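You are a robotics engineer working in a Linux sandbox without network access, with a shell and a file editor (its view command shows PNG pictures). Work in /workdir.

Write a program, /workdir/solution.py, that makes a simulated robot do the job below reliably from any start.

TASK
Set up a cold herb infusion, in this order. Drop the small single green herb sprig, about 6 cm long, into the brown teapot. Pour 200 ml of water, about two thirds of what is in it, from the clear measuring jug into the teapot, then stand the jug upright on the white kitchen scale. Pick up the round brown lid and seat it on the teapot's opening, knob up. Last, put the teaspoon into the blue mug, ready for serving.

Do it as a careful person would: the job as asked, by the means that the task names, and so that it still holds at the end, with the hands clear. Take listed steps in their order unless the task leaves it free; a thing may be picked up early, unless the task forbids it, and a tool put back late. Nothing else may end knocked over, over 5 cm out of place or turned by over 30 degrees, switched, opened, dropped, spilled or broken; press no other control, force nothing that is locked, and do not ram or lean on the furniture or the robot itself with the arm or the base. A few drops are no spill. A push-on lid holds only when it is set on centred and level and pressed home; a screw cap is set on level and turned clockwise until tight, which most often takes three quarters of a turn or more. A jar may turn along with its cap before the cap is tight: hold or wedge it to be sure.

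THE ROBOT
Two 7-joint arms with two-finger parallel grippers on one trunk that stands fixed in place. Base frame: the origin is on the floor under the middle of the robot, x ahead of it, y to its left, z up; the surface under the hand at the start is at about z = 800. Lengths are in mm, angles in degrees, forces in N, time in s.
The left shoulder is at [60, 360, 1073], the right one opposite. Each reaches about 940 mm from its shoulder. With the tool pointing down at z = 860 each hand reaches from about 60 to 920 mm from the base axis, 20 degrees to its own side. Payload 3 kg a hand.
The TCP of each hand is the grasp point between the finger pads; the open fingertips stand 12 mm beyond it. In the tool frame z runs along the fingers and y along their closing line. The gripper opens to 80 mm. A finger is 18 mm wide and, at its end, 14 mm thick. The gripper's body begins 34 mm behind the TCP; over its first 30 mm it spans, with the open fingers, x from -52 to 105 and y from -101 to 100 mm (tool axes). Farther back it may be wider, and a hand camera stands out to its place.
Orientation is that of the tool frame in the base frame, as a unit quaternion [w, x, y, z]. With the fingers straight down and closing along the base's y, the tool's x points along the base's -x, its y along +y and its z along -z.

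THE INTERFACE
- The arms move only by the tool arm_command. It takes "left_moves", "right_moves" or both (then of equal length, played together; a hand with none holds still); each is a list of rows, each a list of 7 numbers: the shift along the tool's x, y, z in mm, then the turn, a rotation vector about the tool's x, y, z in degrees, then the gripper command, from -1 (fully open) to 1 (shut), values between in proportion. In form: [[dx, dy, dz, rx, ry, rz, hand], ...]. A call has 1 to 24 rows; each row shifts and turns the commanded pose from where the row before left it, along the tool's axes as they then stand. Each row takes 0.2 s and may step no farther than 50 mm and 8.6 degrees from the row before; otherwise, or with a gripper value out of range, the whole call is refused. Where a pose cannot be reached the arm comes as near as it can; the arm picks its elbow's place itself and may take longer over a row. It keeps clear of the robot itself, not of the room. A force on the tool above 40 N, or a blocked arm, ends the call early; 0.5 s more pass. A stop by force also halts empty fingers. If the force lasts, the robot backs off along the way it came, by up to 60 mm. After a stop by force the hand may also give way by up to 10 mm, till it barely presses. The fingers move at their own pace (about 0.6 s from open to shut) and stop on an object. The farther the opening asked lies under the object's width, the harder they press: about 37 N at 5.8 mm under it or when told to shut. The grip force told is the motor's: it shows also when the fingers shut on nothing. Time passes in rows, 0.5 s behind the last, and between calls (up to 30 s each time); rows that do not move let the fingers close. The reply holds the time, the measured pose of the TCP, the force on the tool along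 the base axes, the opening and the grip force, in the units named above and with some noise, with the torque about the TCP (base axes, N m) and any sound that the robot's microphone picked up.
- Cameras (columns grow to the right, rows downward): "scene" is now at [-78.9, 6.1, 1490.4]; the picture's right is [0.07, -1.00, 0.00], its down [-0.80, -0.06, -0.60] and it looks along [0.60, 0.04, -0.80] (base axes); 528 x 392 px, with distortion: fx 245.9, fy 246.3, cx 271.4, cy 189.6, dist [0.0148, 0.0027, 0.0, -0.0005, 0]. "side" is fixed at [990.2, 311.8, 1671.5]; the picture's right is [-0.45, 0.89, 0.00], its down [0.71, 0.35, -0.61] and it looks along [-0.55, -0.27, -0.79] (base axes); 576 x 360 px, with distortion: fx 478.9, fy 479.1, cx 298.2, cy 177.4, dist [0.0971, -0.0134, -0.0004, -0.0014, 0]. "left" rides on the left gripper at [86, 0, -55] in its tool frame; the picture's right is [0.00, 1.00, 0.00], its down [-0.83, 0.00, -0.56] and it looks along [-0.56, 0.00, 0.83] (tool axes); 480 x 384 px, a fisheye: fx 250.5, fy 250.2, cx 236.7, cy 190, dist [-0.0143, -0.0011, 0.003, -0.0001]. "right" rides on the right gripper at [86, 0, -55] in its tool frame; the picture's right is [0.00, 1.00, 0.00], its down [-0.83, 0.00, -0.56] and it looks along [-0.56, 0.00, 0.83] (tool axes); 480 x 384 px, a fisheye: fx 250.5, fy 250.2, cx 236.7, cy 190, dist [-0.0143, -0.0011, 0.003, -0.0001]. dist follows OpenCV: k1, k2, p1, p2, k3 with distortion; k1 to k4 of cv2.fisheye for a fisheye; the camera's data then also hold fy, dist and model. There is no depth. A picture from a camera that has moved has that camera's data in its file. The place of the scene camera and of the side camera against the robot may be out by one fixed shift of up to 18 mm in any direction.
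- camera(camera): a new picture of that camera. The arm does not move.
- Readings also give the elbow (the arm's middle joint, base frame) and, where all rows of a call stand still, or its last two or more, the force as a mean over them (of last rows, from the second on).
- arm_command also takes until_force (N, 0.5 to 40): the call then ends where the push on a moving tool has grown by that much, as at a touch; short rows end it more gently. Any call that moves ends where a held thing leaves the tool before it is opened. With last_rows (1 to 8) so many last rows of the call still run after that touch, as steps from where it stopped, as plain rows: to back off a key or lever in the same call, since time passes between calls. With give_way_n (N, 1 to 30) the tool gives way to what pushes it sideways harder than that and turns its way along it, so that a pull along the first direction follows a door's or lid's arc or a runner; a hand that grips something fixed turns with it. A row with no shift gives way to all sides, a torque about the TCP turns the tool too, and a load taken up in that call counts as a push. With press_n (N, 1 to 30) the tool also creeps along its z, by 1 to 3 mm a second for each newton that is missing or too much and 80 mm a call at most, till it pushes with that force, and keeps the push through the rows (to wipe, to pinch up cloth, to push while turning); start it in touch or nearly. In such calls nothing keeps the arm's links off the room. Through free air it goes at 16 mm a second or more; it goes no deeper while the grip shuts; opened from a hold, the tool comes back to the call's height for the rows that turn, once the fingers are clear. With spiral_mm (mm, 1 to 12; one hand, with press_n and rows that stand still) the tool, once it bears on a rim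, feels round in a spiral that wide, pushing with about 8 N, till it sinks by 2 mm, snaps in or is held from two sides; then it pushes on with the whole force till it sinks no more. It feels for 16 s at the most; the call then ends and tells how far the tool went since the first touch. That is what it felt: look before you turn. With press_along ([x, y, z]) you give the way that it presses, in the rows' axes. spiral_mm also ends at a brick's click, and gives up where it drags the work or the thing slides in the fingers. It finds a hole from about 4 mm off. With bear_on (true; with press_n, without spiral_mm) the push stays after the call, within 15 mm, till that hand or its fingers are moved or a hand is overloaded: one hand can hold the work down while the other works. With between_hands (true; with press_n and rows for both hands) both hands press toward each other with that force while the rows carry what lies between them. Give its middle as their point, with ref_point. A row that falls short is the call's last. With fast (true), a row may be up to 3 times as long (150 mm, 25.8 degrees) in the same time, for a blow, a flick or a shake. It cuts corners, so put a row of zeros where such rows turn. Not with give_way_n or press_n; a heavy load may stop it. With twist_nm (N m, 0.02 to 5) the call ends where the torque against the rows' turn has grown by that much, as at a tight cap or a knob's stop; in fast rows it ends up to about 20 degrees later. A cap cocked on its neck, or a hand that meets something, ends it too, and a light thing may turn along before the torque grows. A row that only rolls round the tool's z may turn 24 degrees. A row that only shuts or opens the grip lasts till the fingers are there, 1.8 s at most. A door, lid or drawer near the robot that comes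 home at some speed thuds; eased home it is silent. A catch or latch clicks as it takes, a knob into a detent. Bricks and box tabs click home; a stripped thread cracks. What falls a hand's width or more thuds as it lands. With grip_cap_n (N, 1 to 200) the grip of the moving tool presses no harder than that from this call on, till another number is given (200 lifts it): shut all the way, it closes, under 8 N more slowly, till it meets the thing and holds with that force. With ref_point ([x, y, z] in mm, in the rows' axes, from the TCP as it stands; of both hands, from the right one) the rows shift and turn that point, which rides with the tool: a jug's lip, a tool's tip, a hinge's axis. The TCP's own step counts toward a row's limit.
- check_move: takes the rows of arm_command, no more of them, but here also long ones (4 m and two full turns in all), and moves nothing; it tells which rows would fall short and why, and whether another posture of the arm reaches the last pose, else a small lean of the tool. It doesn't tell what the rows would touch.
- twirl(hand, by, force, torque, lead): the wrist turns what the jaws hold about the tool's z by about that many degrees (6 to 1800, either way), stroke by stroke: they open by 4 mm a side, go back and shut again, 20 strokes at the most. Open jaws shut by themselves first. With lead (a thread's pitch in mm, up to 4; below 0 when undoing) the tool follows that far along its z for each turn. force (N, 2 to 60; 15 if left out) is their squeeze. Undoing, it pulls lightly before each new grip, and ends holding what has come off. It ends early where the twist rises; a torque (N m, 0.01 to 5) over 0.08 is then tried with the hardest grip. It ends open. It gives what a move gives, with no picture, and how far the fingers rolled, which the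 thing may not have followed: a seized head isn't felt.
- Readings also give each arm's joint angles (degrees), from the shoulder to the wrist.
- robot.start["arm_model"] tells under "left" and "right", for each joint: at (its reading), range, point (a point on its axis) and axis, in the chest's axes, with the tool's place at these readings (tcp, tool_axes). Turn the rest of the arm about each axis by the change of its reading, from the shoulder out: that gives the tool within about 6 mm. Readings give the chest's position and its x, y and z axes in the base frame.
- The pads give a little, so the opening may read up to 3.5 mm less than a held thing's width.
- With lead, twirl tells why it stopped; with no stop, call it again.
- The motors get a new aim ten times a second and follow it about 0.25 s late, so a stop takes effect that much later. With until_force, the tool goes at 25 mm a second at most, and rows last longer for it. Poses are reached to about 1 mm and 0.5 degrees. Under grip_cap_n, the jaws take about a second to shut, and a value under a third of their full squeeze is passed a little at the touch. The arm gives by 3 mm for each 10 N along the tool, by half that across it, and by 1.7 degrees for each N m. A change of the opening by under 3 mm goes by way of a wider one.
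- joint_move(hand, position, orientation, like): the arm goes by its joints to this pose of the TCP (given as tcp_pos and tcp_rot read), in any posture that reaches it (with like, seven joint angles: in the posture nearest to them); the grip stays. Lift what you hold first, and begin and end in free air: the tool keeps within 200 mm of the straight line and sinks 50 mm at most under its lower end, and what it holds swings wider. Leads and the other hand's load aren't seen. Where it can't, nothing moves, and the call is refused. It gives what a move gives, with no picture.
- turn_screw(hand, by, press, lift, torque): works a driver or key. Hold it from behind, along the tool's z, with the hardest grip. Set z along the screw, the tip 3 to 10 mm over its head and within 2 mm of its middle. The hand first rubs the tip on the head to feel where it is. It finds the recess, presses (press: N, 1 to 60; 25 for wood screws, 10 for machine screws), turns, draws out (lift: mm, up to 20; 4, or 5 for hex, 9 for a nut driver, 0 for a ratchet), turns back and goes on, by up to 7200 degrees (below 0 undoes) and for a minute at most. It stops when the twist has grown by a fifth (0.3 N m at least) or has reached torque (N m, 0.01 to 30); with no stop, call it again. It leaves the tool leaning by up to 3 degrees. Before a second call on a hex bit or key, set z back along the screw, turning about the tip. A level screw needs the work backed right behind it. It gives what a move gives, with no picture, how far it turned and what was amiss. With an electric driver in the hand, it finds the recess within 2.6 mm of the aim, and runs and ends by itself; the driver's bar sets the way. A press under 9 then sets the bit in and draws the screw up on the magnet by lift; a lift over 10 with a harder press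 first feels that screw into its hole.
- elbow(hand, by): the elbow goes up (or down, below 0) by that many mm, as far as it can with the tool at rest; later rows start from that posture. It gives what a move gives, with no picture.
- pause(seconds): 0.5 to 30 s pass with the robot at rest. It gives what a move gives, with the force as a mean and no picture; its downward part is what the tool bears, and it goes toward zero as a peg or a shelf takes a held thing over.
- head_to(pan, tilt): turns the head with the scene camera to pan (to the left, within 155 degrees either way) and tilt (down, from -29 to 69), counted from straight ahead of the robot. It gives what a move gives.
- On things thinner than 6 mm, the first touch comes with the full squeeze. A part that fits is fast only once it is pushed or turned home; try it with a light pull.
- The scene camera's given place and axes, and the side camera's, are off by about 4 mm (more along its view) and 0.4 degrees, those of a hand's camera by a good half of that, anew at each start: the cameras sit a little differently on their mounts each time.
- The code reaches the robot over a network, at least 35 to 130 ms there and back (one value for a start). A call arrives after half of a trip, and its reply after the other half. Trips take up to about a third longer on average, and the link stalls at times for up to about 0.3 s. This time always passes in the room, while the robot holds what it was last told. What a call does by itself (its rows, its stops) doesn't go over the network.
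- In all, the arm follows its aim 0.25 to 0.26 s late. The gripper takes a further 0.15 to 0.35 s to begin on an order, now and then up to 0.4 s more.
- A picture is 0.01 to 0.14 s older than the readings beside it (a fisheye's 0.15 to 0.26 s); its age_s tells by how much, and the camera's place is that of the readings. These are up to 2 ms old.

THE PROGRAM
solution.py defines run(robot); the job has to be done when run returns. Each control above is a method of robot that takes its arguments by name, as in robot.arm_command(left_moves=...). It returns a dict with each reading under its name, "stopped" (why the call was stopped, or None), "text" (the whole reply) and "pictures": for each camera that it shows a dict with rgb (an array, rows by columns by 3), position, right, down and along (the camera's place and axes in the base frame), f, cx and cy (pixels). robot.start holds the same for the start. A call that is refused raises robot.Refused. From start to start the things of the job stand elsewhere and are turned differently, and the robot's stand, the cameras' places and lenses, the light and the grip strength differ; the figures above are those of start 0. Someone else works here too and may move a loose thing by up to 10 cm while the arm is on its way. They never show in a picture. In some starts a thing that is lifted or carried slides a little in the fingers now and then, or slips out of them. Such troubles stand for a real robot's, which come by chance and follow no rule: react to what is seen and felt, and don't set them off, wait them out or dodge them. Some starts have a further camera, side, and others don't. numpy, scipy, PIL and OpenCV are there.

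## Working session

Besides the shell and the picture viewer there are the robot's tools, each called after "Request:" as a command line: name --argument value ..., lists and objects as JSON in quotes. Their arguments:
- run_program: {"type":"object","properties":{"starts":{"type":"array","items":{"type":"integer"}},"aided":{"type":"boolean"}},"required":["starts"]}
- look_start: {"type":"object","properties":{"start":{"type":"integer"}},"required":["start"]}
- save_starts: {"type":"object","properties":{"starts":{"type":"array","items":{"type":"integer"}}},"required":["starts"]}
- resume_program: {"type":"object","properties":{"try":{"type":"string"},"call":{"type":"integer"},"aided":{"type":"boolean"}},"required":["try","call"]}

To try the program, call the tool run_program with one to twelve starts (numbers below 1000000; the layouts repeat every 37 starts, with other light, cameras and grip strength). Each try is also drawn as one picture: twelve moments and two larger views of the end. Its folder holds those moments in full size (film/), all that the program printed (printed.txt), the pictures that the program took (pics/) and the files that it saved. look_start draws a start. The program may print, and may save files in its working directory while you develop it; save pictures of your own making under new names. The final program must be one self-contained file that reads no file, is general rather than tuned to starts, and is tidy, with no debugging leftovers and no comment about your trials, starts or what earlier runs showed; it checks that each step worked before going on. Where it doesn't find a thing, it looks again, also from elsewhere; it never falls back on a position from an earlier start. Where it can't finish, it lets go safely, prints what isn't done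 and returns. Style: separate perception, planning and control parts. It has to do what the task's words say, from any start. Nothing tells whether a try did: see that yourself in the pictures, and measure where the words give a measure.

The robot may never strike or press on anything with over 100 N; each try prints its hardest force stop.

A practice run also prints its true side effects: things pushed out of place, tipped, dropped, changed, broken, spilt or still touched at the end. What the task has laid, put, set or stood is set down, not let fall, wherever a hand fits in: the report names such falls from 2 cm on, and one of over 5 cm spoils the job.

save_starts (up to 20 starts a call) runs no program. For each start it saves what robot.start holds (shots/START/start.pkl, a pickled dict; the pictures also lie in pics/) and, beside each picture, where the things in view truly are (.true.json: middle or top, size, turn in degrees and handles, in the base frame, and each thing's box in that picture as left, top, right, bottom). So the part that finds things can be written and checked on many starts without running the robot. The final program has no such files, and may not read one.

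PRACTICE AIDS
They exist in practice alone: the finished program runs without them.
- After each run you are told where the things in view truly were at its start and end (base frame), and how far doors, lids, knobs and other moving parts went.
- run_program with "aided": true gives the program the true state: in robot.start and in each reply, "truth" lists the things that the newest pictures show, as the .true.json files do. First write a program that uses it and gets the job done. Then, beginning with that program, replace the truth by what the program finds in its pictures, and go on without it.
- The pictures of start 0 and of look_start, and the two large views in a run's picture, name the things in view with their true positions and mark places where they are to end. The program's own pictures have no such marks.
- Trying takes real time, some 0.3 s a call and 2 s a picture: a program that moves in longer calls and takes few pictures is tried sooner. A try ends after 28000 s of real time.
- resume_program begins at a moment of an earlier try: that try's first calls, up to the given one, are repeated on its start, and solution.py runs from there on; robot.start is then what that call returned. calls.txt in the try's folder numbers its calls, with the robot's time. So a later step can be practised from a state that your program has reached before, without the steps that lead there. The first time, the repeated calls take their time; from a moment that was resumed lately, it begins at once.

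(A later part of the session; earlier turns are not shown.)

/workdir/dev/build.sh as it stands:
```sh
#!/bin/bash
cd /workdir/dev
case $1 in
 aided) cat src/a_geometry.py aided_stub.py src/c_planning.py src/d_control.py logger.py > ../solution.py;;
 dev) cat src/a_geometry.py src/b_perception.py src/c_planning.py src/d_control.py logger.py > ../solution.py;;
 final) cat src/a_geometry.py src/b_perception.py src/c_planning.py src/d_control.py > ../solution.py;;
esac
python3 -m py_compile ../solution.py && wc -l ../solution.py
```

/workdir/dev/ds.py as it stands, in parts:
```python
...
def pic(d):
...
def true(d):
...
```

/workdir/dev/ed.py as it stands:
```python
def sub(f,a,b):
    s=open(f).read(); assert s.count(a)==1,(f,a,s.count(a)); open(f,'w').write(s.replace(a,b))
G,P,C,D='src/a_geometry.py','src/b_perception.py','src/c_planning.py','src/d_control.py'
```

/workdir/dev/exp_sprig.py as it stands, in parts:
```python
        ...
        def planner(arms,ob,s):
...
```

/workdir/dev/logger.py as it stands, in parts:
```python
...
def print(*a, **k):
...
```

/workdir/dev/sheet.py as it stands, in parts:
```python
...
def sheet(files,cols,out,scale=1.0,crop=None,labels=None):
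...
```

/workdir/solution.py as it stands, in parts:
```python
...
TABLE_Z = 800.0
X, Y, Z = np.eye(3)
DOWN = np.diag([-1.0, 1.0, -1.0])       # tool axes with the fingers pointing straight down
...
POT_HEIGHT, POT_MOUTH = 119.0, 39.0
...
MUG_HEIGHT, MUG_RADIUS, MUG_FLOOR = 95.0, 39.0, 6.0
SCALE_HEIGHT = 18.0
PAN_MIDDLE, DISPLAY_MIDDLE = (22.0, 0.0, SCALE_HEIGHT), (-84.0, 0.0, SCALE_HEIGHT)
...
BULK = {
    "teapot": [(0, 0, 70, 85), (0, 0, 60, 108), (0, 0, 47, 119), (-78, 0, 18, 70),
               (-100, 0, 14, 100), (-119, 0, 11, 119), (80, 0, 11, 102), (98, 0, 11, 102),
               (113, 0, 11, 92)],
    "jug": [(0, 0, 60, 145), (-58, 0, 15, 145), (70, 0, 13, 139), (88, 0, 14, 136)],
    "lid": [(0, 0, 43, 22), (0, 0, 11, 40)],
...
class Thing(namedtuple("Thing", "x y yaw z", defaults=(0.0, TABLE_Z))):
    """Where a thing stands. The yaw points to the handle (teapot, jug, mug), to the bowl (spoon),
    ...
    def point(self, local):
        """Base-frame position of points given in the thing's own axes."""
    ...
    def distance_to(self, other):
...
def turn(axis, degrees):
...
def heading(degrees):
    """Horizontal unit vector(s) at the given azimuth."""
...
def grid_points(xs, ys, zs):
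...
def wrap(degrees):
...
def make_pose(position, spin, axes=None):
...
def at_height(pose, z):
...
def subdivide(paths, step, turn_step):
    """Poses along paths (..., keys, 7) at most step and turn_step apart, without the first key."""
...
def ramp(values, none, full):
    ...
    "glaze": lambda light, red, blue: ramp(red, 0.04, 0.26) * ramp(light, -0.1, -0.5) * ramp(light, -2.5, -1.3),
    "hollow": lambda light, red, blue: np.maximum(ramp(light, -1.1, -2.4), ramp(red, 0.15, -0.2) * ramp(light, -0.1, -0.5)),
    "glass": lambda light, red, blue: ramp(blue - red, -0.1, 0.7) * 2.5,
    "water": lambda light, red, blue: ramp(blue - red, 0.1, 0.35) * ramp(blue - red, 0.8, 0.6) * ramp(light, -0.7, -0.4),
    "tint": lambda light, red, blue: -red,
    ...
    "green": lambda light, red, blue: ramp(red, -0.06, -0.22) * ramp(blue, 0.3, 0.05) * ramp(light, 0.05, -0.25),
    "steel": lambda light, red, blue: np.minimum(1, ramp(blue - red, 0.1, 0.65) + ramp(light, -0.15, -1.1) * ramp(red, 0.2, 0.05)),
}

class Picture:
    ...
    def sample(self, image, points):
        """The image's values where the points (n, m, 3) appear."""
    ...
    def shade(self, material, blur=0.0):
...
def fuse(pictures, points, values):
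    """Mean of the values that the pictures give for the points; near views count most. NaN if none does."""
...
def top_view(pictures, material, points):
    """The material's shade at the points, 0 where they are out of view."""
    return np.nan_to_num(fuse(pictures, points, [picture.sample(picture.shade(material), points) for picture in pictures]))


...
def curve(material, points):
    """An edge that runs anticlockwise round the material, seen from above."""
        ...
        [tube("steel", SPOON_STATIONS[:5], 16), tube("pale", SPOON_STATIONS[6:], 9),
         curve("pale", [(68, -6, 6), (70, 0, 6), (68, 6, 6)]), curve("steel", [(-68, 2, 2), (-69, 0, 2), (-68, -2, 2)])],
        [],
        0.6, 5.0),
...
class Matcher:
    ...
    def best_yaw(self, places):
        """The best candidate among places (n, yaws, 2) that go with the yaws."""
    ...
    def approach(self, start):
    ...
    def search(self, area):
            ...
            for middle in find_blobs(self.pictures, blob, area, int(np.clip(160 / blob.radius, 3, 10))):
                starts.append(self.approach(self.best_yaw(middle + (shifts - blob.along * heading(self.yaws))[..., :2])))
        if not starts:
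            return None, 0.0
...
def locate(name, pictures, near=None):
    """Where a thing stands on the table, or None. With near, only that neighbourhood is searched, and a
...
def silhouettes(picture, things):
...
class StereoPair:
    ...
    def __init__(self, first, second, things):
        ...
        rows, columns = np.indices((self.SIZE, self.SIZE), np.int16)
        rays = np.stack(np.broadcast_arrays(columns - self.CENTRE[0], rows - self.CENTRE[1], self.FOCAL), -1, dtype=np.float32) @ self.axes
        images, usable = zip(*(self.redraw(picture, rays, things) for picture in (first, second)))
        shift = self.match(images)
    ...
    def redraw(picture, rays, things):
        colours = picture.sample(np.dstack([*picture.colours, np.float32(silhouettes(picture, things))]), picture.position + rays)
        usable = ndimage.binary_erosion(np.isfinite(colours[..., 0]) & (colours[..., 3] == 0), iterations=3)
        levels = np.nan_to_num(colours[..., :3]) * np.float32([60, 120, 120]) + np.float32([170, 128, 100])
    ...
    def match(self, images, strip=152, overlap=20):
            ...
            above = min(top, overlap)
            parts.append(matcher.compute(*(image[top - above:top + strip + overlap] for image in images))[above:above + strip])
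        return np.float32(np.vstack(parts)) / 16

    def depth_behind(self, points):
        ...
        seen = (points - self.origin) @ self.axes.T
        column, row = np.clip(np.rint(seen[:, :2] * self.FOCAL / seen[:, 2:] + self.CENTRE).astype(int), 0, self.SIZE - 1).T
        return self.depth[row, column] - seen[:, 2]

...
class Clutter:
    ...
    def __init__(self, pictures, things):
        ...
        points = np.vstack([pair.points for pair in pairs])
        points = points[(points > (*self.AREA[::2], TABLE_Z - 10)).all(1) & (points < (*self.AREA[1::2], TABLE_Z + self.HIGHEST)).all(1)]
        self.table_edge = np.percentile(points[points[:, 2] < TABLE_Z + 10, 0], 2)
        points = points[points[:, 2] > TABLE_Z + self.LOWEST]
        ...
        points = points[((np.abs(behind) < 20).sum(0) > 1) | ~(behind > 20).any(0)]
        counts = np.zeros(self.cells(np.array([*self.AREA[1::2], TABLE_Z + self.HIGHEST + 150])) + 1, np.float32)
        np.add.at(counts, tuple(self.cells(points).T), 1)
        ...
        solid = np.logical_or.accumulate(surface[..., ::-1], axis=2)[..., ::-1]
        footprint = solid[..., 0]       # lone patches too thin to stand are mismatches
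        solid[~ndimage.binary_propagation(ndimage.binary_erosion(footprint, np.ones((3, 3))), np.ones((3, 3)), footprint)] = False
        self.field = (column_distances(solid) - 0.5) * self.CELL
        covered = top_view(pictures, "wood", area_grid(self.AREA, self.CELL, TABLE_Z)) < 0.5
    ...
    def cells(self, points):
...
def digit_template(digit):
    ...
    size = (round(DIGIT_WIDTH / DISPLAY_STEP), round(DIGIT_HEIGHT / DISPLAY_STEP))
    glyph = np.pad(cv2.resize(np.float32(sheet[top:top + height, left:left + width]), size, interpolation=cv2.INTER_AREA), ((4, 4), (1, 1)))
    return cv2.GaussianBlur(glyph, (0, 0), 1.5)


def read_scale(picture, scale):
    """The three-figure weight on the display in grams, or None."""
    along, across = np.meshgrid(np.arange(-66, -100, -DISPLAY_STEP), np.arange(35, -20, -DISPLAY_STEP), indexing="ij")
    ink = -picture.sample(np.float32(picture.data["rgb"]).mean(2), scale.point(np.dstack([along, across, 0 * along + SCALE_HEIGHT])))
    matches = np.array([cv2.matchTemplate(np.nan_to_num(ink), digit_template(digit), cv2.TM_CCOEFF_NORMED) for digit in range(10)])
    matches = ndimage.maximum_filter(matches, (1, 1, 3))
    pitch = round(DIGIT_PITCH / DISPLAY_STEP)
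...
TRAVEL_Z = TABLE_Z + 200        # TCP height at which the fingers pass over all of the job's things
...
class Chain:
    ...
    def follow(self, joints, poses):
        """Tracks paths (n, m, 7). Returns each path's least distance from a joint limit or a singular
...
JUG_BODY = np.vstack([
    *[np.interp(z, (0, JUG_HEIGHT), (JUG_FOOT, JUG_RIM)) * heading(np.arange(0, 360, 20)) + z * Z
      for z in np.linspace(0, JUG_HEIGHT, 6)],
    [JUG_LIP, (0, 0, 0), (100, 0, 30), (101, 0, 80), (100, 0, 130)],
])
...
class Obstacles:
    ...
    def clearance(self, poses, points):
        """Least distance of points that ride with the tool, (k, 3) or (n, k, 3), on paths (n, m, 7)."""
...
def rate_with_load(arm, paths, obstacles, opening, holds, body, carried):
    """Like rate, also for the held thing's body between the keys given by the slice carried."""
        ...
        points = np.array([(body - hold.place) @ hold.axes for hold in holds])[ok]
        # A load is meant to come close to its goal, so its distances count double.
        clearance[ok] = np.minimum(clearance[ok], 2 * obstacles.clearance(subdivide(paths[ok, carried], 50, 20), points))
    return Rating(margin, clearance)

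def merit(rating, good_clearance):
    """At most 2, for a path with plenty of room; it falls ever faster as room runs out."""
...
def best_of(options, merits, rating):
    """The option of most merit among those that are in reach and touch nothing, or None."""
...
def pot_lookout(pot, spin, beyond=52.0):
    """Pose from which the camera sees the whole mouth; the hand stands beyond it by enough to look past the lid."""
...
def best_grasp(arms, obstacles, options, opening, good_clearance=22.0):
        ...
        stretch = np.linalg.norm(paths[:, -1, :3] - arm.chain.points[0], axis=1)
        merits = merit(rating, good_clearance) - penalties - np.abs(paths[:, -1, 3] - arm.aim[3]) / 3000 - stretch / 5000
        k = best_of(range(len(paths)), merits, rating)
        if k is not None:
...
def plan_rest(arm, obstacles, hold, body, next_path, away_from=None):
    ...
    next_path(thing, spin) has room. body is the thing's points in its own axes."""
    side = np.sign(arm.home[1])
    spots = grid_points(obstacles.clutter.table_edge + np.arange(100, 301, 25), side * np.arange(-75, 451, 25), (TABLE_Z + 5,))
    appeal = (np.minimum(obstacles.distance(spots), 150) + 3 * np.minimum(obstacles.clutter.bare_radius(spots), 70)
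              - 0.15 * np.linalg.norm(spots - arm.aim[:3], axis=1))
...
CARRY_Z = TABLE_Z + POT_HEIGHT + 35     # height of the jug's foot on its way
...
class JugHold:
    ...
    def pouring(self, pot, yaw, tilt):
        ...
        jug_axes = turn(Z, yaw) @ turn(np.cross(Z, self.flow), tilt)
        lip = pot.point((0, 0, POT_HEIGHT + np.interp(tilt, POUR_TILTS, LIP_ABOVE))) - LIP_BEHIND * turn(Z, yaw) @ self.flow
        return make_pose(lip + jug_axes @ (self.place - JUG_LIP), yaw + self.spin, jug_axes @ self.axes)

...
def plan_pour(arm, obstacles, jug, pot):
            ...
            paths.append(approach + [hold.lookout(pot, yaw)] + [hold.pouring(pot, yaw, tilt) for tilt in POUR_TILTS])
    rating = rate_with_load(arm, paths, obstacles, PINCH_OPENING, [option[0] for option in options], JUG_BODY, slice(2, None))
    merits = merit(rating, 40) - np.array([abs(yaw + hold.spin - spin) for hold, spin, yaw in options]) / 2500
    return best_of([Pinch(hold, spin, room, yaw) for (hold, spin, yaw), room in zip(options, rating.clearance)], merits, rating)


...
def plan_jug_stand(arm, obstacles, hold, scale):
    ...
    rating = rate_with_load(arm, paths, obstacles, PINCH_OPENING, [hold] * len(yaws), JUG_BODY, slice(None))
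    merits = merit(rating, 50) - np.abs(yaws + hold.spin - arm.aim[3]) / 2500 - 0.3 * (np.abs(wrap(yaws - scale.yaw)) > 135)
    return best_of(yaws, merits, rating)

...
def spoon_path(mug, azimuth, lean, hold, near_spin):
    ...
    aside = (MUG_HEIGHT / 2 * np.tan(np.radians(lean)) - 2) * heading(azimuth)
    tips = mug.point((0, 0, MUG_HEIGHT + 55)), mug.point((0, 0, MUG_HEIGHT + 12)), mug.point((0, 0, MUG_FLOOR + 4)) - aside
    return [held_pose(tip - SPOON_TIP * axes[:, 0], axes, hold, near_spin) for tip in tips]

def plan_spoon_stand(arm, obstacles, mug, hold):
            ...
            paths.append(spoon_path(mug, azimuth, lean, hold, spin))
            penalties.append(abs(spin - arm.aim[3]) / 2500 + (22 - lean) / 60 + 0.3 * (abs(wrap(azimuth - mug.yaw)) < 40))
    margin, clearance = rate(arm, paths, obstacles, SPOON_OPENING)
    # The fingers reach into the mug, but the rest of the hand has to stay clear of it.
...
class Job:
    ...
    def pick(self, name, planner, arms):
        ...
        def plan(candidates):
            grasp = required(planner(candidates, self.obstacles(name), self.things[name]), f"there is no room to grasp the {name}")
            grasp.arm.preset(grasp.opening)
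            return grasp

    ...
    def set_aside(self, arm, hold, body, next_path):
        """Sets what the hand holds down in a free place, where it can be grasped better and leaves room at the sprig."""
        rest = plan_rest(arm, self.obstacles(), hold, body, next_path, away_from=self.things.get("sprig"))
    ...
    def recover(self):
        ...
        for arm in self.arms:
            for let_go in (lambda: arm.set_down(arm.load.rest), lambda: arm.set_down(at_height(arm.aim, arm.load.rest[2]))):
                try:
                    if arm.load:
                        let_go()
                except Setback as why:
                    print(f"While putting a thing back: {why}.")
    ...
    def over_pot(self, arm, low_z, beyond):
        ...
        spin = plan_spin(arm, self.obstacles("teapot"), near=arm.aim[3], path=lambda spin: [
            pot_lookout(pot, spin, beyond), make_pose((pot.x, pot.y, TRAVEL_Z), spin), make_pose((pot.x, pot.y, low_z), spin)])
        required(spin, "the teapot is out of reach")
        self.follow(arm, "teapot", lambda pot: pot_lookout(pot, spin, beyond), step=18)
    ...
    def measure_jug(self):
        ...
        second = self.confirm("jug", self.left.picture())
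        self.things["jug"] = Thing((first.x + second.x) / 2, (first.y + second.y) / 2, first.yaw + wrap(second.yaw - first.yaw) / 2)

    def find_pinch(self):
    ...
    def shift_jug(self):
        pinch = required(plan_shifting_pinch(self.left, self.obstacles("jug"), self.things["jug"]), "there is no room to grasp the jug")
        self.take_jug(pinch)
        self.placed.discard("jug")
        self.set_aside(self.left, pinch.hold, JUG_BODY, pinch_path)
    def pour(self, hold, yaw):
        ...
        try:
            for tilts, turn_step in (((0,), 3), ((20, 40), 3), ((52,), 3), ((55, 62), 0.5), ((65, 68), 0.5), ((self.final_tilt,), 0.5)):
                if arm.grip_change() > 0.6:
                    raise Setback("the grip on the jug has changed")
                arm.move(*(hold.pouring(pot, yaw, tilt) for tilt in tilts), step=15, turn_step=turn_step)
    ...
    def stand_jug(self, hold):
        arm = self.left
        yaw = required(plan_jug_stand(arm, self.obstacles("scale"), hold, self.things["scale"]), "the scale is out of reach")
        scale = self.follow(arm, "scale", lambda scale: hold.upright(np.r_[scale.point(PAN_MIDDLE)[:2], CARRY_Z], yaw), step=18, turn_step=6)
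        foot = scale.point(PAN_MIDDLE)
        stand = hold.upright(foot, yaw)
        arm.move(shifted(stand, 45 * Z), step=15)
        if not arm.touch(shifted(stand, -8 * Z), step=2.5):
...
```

```bash
cd /workdir/dev; cp -r src src_v5; cat > e6.py <<'E'
exec(open('ed.py').read())
sub(G,"X, Y, Z = np.eye(3)","Y, Z = np.eye(3)[1:]")
sub(P,'''"hollow": lambda light, red, blue: np.maximum(ramp(light, -1.1, -2.4), ramp''','''"hollow": lambda light, red, blue: np.maximum(ramp(light, -1.1, -2.4),
                                                  ramp''')
sub(P,'''"water": lambda light, red, blue: ramp(blue - red, 0.1, 0.35) * ramp(blue - red, 0.8, 0.6) * ramp(light, -0.7, -0.4),''','''"water": lambda light, red, blue: (ramp(blue - red, 0.1, 0.35) * ramp(blue - red, 0.8, 0.6)
                                       * ramp(light, -0.7, -0.4)),''')
sub(P,'''np.minimum(1, ramp(blue - red, 0.1, 0.65) + ramp''','''np.minimum(1, ramp(blue - red, 0.1, 0.65)
                                                 + ramp''')
sub(P,'''    return np.nan_to_num(fuse(pictures, points, [picture.sample(picture.shade(material), points) for picture in pictures]))
''','''    shades = [picture.sample(picture.shade(material), points) for picture in pictures]
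    return np.nan_to_num(fuse(pictures, points, shades))
''')
sub(P,'''(68, 6, 6)]), curve("steel"''','''(68, 6, 6)]),
         curve("steel"''')
sub(P,'''                starts.append(self.approach(self.best_yaw(middle + (shifts - blob.along * heading(self.yaws))[..., :2])))
''','''                places = middle + (shifts - blob.along * heading(self.yaws))[..., :2]
                starts.append(self.approach(self.best_yaw(places)))
''')
sub(P,'''        rays = np.stack(np.broadcast_arrays(columns - self.CENTRE[0], rows - self.CENTRE[1], self.FOCAL), -1, dtype=np.float32) @ self.axes
''','''        rays = np.broadcast_arrays(columns - self.CENTRE[0], rows - self.CENTRE[1], self.FOCAL)
        rays = np.stack(rays, -1, dtype=np.float32) @ self.axes
''')
sub(P,'''        colours = picture.sample(np.dstack([*picture.colours, np.float32(silhouettes(picture, things))]), picture.position + rays)
''','''        layers = np.dstack([*picture.colours, np.float32(silhouettes(picture, things))])
        colours = picture.sample(layers, picture.position + rays)
''')
sub(P,'''            parts.append(matcher.compute(*(image[top - above:top + strip + overlap] for image in images))[above:above + strip])
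''','''            shifts = matcher.compute(*(image[top - above:top + strip + overlap] for image in images))
            parts.append(shifts[above:above + strip])
''')
sub(P,'''        column, row = np.clip(np.rint(seen[:, :2] * self.FOCAL / seen[:, 2:] + self.CENTRE).astype(int), 0, self.SIZE - 1).T
''','''        pixels = np.rint(seen[:, :2] * self.FOCAL / seen[:, 2:] + self.CENTRE).astype(int)
        column, row = np.clip(pixels, 0, self.SIZE - 1).T
''')
sub(P,'''        points = points[(points > (*self.AREA[::2], TABLE_Z - 10)).all(1) & (points < (*self.AREA[1::2], TABLE_Z + self.HIGHEST)).all(1)]
''','''        low, high = (*self.AREA[::2], TABLE_Z - 10), (*self.AREA[1::2], TABLE_Z + self.HIGHEST)
        points = points[((points > low) & (points < high)).all(1)]
''')
sub(P,"self.cells(np.array([*self.AREA[1::2], TABLE_Z + self.HIGHEST + 150])) + 1","self.cells(high + 150 * Z) + 1")
sub(P,'''        footprint = solid[..., 0]       # lone patches too thin to stand are mismatches
        solid[~ndimage.binary_propagation(ndimage.binary_erosion(footprint, np.ones((3, 3))), np.ones((3, 3)), footprint)] = False
''','''        footprint, square = solid[..., 0], np.ones((3, 3))      # lone patches too thin to stand are mismatches
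        solid[~ndimage.binary_propagation(ndimage.binary_erosion(footprint, square), square, footprint)] = False
''')
sub(P,'''    glyph = np.pad(cv2.resize(np.float32(sheet[top:top + height, left:left + width]), size, interpolation=cv2.INTER_AREA), ((4, 4), (1, 1)))
    return cv2.GaussianBlur(glyph, (0, 0), 1.5)
''','''    glyph = cv2.resize(np.float32(sheet[top:top + height, left:left + width]), size, interpolation=cv2.INTER_AREA)
    return cv2.GaussianBlur(np.pad(glyph, ((4, 4), (1, 1))), (0, 0), 1.5)
''')
sub(P,'''    ink = -picture.sample(np.float32(picture.data["rgb"]).mean(2), scale.point(np.dstack([along, across, 0 * along + SCALE_HEIGHT])))
    matches = np.array([cv2.matchTemplate(np.nan_to_num(ink), digit_template(digit), cv2.TM_CCOEFF_NORMED) for digit in range(10)])
''','''    display = scale.point(np.dstack([along, across, np.full_like(along, SCALE_HEIGHT)]))
    ink = np.nan_to_num(-picture.sample(np.float32(picture.data["rgb"]).mean(2), display))
    matches = np.array([cv2.matchTemplate(ink, digit_template(digit), cv2.TM_CCOEFF_NORMED) for digit in range(10)])
''')
sub(C,'''        # A load is meant to come close to its goal, so its distances count double.
        clearance[ok] = np.minimum(clearance[ok], 2 * obstacles.clearance(subdivide(paths[ok, carried], 50, 20), points))
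''','''        room = obstacles.clearance(subdivide(paths[ok, carried], 50, 20), points)
        clearance[ok] = np.minimum(clearance[ok], 2 * room)     # a load is meant to come close to its goal
''')
sub(C,'''        merits = merit(rating, good_clearance) - penalties - np.abs(paths[:, -1, 3] - arm.aim[3]) / 3000 - stretch / 5000
''','''        turning = np.abs(paths[:, -1, 3] - arm.aim[3])
        merits = merit(rating, good_clearance) - penalties - turning / 3000 - stretch / 5000
''')
sub(C,'''    side = np.sign(arm.home[1])
    spots = grid_points(obstacles.clutter.table_edge + np.arange(100, 301, 25), side * np.arange(-75, 451, 25), (TABLE_Z + 5,))
''','''    edge, side = obstacles.clutter.table_edge, np.sign(arm.home[1])
    spots = grid_points(edge + np.arange(100, 301, 25), side * np.arange(-75, 451, 25), (TABLE_Z + 5,))
''')
sub(C,'''        lip = pot.point((0, 0, POT_HEIGHT + np.interp(tilt, POUR_TILTS, LIP_ABOVE))) - LIP_BEHIND * turn(Z, yaw) @ self.flow
''','''        height = POT_HEIGHT + np.interp(tilt, POUR_TILTS, LIP_ABOVE)
        lip = pot.point((0, 0, height)) - LIP_BEHIND * turn(Z, yaw) @ self.flow
''')
sub(C,'''    rating = rate_with_load(arm, paths, obstacles, PINCH_OPENING, [option[0] for option in options], JUG_BODY, slice(2, None))
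''','''    holds = [hold for hold, _, _ in options]
    rating = rate_with_load(arm, paths, obstacles, PINCH_OPENING, holds, JUG_BODY, slice(2, None))
''')
sub(C,'''    return best_of([Pinch(hold, spin, room, yaw) for (hold, spin, yaw), room in zip(options, rating.clearance)], merits, rating)
''','''    pinches = [Pinch(hold, spin, room, yaw) for (hold, spin, yaw), room in zip(options, rating.clearance)]
    return best_of(pinches, merits, rating)
''')
sub(C,'''    merits = merit(rating, 50) - np.abs(yaws + hold.spin - arm.aim[3]) / 2500 - 0.3 * (np.abs(wrap(yaws - scale.yaw)) > 135)
''','''    over_display = np.abs(wrap(yaws - scale.yaw)) > 135
    merits = merit(rating, 50) - np.abs(yaws + hold.spin - arm.aim[3]) / 2500 - 0.3 * over_display
''')
sub(C,'''    tips = mug.point((0, 0, MUG_HEIGHT + 55)), mug.point((0, 0, MUG_HEIGHT + 12)), mug.point((0, 0, MUG_FLOOR + 4)) - aside
''','''    tips = mug.point(grid_points((0,), (0,), (MUG_HEIGHT + 55, MUG_HEIGHT + 12, MUG_FLOOR + 4)))
    tips[-1] -= aside
''')
sub(C,'''            penalties.append(abs(spin - arm.aim[3]) / 2500 + (22 - lean) / 60 + 0.3 * (abs(wrap(azimuth - mug.yaw)) < 40))
''','''            over_handle = abs(wrap(azimuth - mug.yaw)) < 40
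            penalties.append(abs(spin - arm.aim[3]) / 2500 + (22 - lean) / 60 + 0.3 * over_handle)
''')
sub(D,'''            grasp = required(planner(candidates, self.obstacles(name), self.things[name]), f"there is no room to grasp the {name}")
''','''            grasp = required(planner(candidates, self.obstacles(name), self.things[name]),
                             f"there is no room to grasp the {name}")
''')
sub(D,"Sets what the hand holds down in a free place, where it can be grasped better and leaves room at the sprig.","Sets the load down in a free place, where it can be grasped better and leaves room at the sprig.")
sub(D,'''            for let_go in (lambda: arm.set_down(arm.load.rest), lambda: arm.set_down(at_height(arm.aim, arm.load.rest[2]))):
                try:
                    if arm.load:
                        let_go()
''','''            for where_it_was in (True, False):
                try:
                    if arm.load:
                        arm.set_down(arm.load.rest if where_it_was else at_height(arm.aim, arm.load.rest[2]))
''')
sub(D,'''            pot_lookout(pot, spin, beyond), make_pose((pot.x, pot.y, TRAVEL_Z), spin), make_pose((pot.x, pot.y, low_z), spin)])
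''','''            pot_lookout(pot, spin, beyond), *(make_pose((pot.x, pot.y, z), spin) for z in (TRAVEL_Z, low_z))])
''')
sub(D,'''        self.things["jug"] = Thing((first.x + second.x) / 2, (first.y + second.y) / 2, first.yaw + wrap(second.yaw - first.yaw) / 2)
''','''        yaw = first.yaw + wrap(second.yaw - first.yaw) / 2
        self.things["jug"] = Thing((first.x + second.x) / 2, (first.y + second.y) / 2, yaw)
''')
sub(D,'''self.things["jug"]), "there is no room to grasp the jug")
''','''self.things["jug"]),
                         "there is no room to grasp the jug")
''')
sub(D,'''        try:
            for tilts, turn_step in (((0,), 3), ((20, 40), 3), ((52,), 3), ((55, 62), 0.5), ((65, 68), 0.5), ((self.final_tilt,), 0.5)):
''','''        brisk, gentle = 3.0, 0.5        # degrees a row, before and while the water runs
        stages = [((0,), brisk), ((20, 40), brisk), ((52,), brisk),
                  ((55, 62), gentle), ((65, 68), gentle), ((self.final_tilt,), gentle)]
        try:
            for tilts, turn_step in stages:
''')
sub(D,'''        arm = self.left
        yaw = required(plan_jug_stand(arm, self.obstacles("scale"), hold, self.things["scale"]), "the scale is out of reach")
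        scale = self.follow(arm, "scale", lambda scale: hold.upright(np.r_[scale.point(PAN_MIDDLE)[:2], CARRY_Z], yaw), step=18, turn_step=6)
''','''        arm = self.left
        yaw = required(plan_jug_stand(arm, self.obstacles("scale"), hold, self.things["scale"]),
                       "the scale is out of reach")
        scale = self.follow(arm, "scale", lambda scale: hold.upright(np.r_[scale.point(PAN_MIDDLE)[:2], CARRY_Z], yaw),
                            step=18, turn_step=6)
''')
E
python3 e6.py && ./build.sh final; awk 'length>120{print FNR": "length}' ../solution.py; grep -n "\bX\b" *.py | cut -d: -f1 | sort -u | tr '\n' ' '; python3 m2.py cmp; cat > chk.py <<'E'
exec(open('ds.py').read())
for run in ('024_start25','029_start27'):
    L=pickle.load(open(f'/workdir/runs/{run}/log.pkl','rb')); S=[d for d in L if d['tags'][1]=='survey'][:8]; T=true(S[-1]); Ps=[pic(d) for d in S]
    print(run,{n:round(locate(n,Ps[::2]).distance_to(T[n]),1) for n in BULK},[read_scale(pic(d),true(d)['scale']) for d in L if d['tags'][1]=='inspect:scale'])
E
python3 chk.py; python3 mock.py 1 2 12 17 28 34 35 | cut -c1-200
```

```text
1660 ../solution.py
e6.py f2.py field diff pct [-4.1 -1.1  0.   3.   9.1] solid 116244 116549 bare 0.0 edge -0.003141416291271071
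field diff pct [-5.  -3.   0.   0.5  3.7] solid 97939 98343 bare 0.0 edge 0.0024647153608725603
field diff pct [-5.  -3.3  0.   3.7  6.9] solid 112544 112990 bare 0.0 edge 0.001585181417340209
024_start25 {'teapot': 3.8, 'jug': 3.3, 'lid': 3.1, 'mug': 3.8, 'scale': 3.8, 'sprig': 2.9, 'spoon': 4.0} [262]
029_start27 {'teapot': 4.1, 'jug': 4.6, 'lid': 3.9, 'mug': 7.6, 'scale': 7.7, 'sprig': 1.4, 'spoon': 8.6} [281, 272]
 2/1 spri 13|pour 28|lid_ 22|serv None|shif 11|rest [ 515 -348  150]|serv 41
12/1 spri 9|pour 38|lid_ 54|serv 32
17/1 spri 30|pour 25|lid_ 16|serv None|shif 11|rest [ 560 -341  -15]|serv 19
28/1 spri None|spri 10|shif 72|rest [577 247 -60]|spri 7|pour 38|lid_ 12|serv 2|shif 12|rest [ 528 -123  120]|serv 36
34/1 spri 22|pour 12|shif 52|rest [678 223 -30]|pour 30|lid_ 51|serv 48
35/1 spri 30|pour 6|shif 60|rest [550 231   0]|pour 38|lid_ 21|serv None|shif 14|rest [ 644 -214  -45]|serv 15
```

```bash
cd /workdir && wc -l solution.py && head -30 solution.py && grep -n "truth\|open(\|pickle" solution.py; free -m; ls
```

```text
1660 solution.py
"""Sets up a cold herb infusion: sprig, water, lid, spoon.

The file has four parts: geometry (poses and the shapes of the things), perception (finding the
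things in the hand cameras' pictures), planning (grasps and paths that are in reach and clear) and
control (moving the arms and checking each step). Lengths are in mm, angles in degrees.
"""
from collections import namedtuple
from functools import lru_cache
from itertools import product

import cv2
import numpy as np
from scipy import ndimage
from scipy.spatial.transform import Rotation

# ======================================================================================
# Geometry
# ======================================================================================

TABLE_Z = 800.0
Y, Z = np.eye(3)[1:]
DOWN = np.diag([-1.0, 1.0, -1.0])       # tool axes with the fingers pointing straight down
HAND_CAMERA = np.array([86.0, 0.0, -55.0])
FINGERTIP = 12.0

# Shapes of the things; heights count from the surface that they stand on.
POT_HEIGHT, POT_MOUTH = 119.0, 39.0
JUG_HEIGHT, JUG_RIM, JUG_FOOT, JUG_WALL_SLOPE = 145.0, 58.5, 48.0, 4.0
JUG_WATER_LEVEL = 43.0
JUG_LIP = np.array([-72.0, 0.0, 142.0])  # jug axes: x towards the handle, z up
               total        used        free      shared  buff/cache   available
Mem:            3987         348        3280          13         583        3638
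Swap:              0           0           0
__pycache__
dev
pics
runs
shots
solution.py
start0
```

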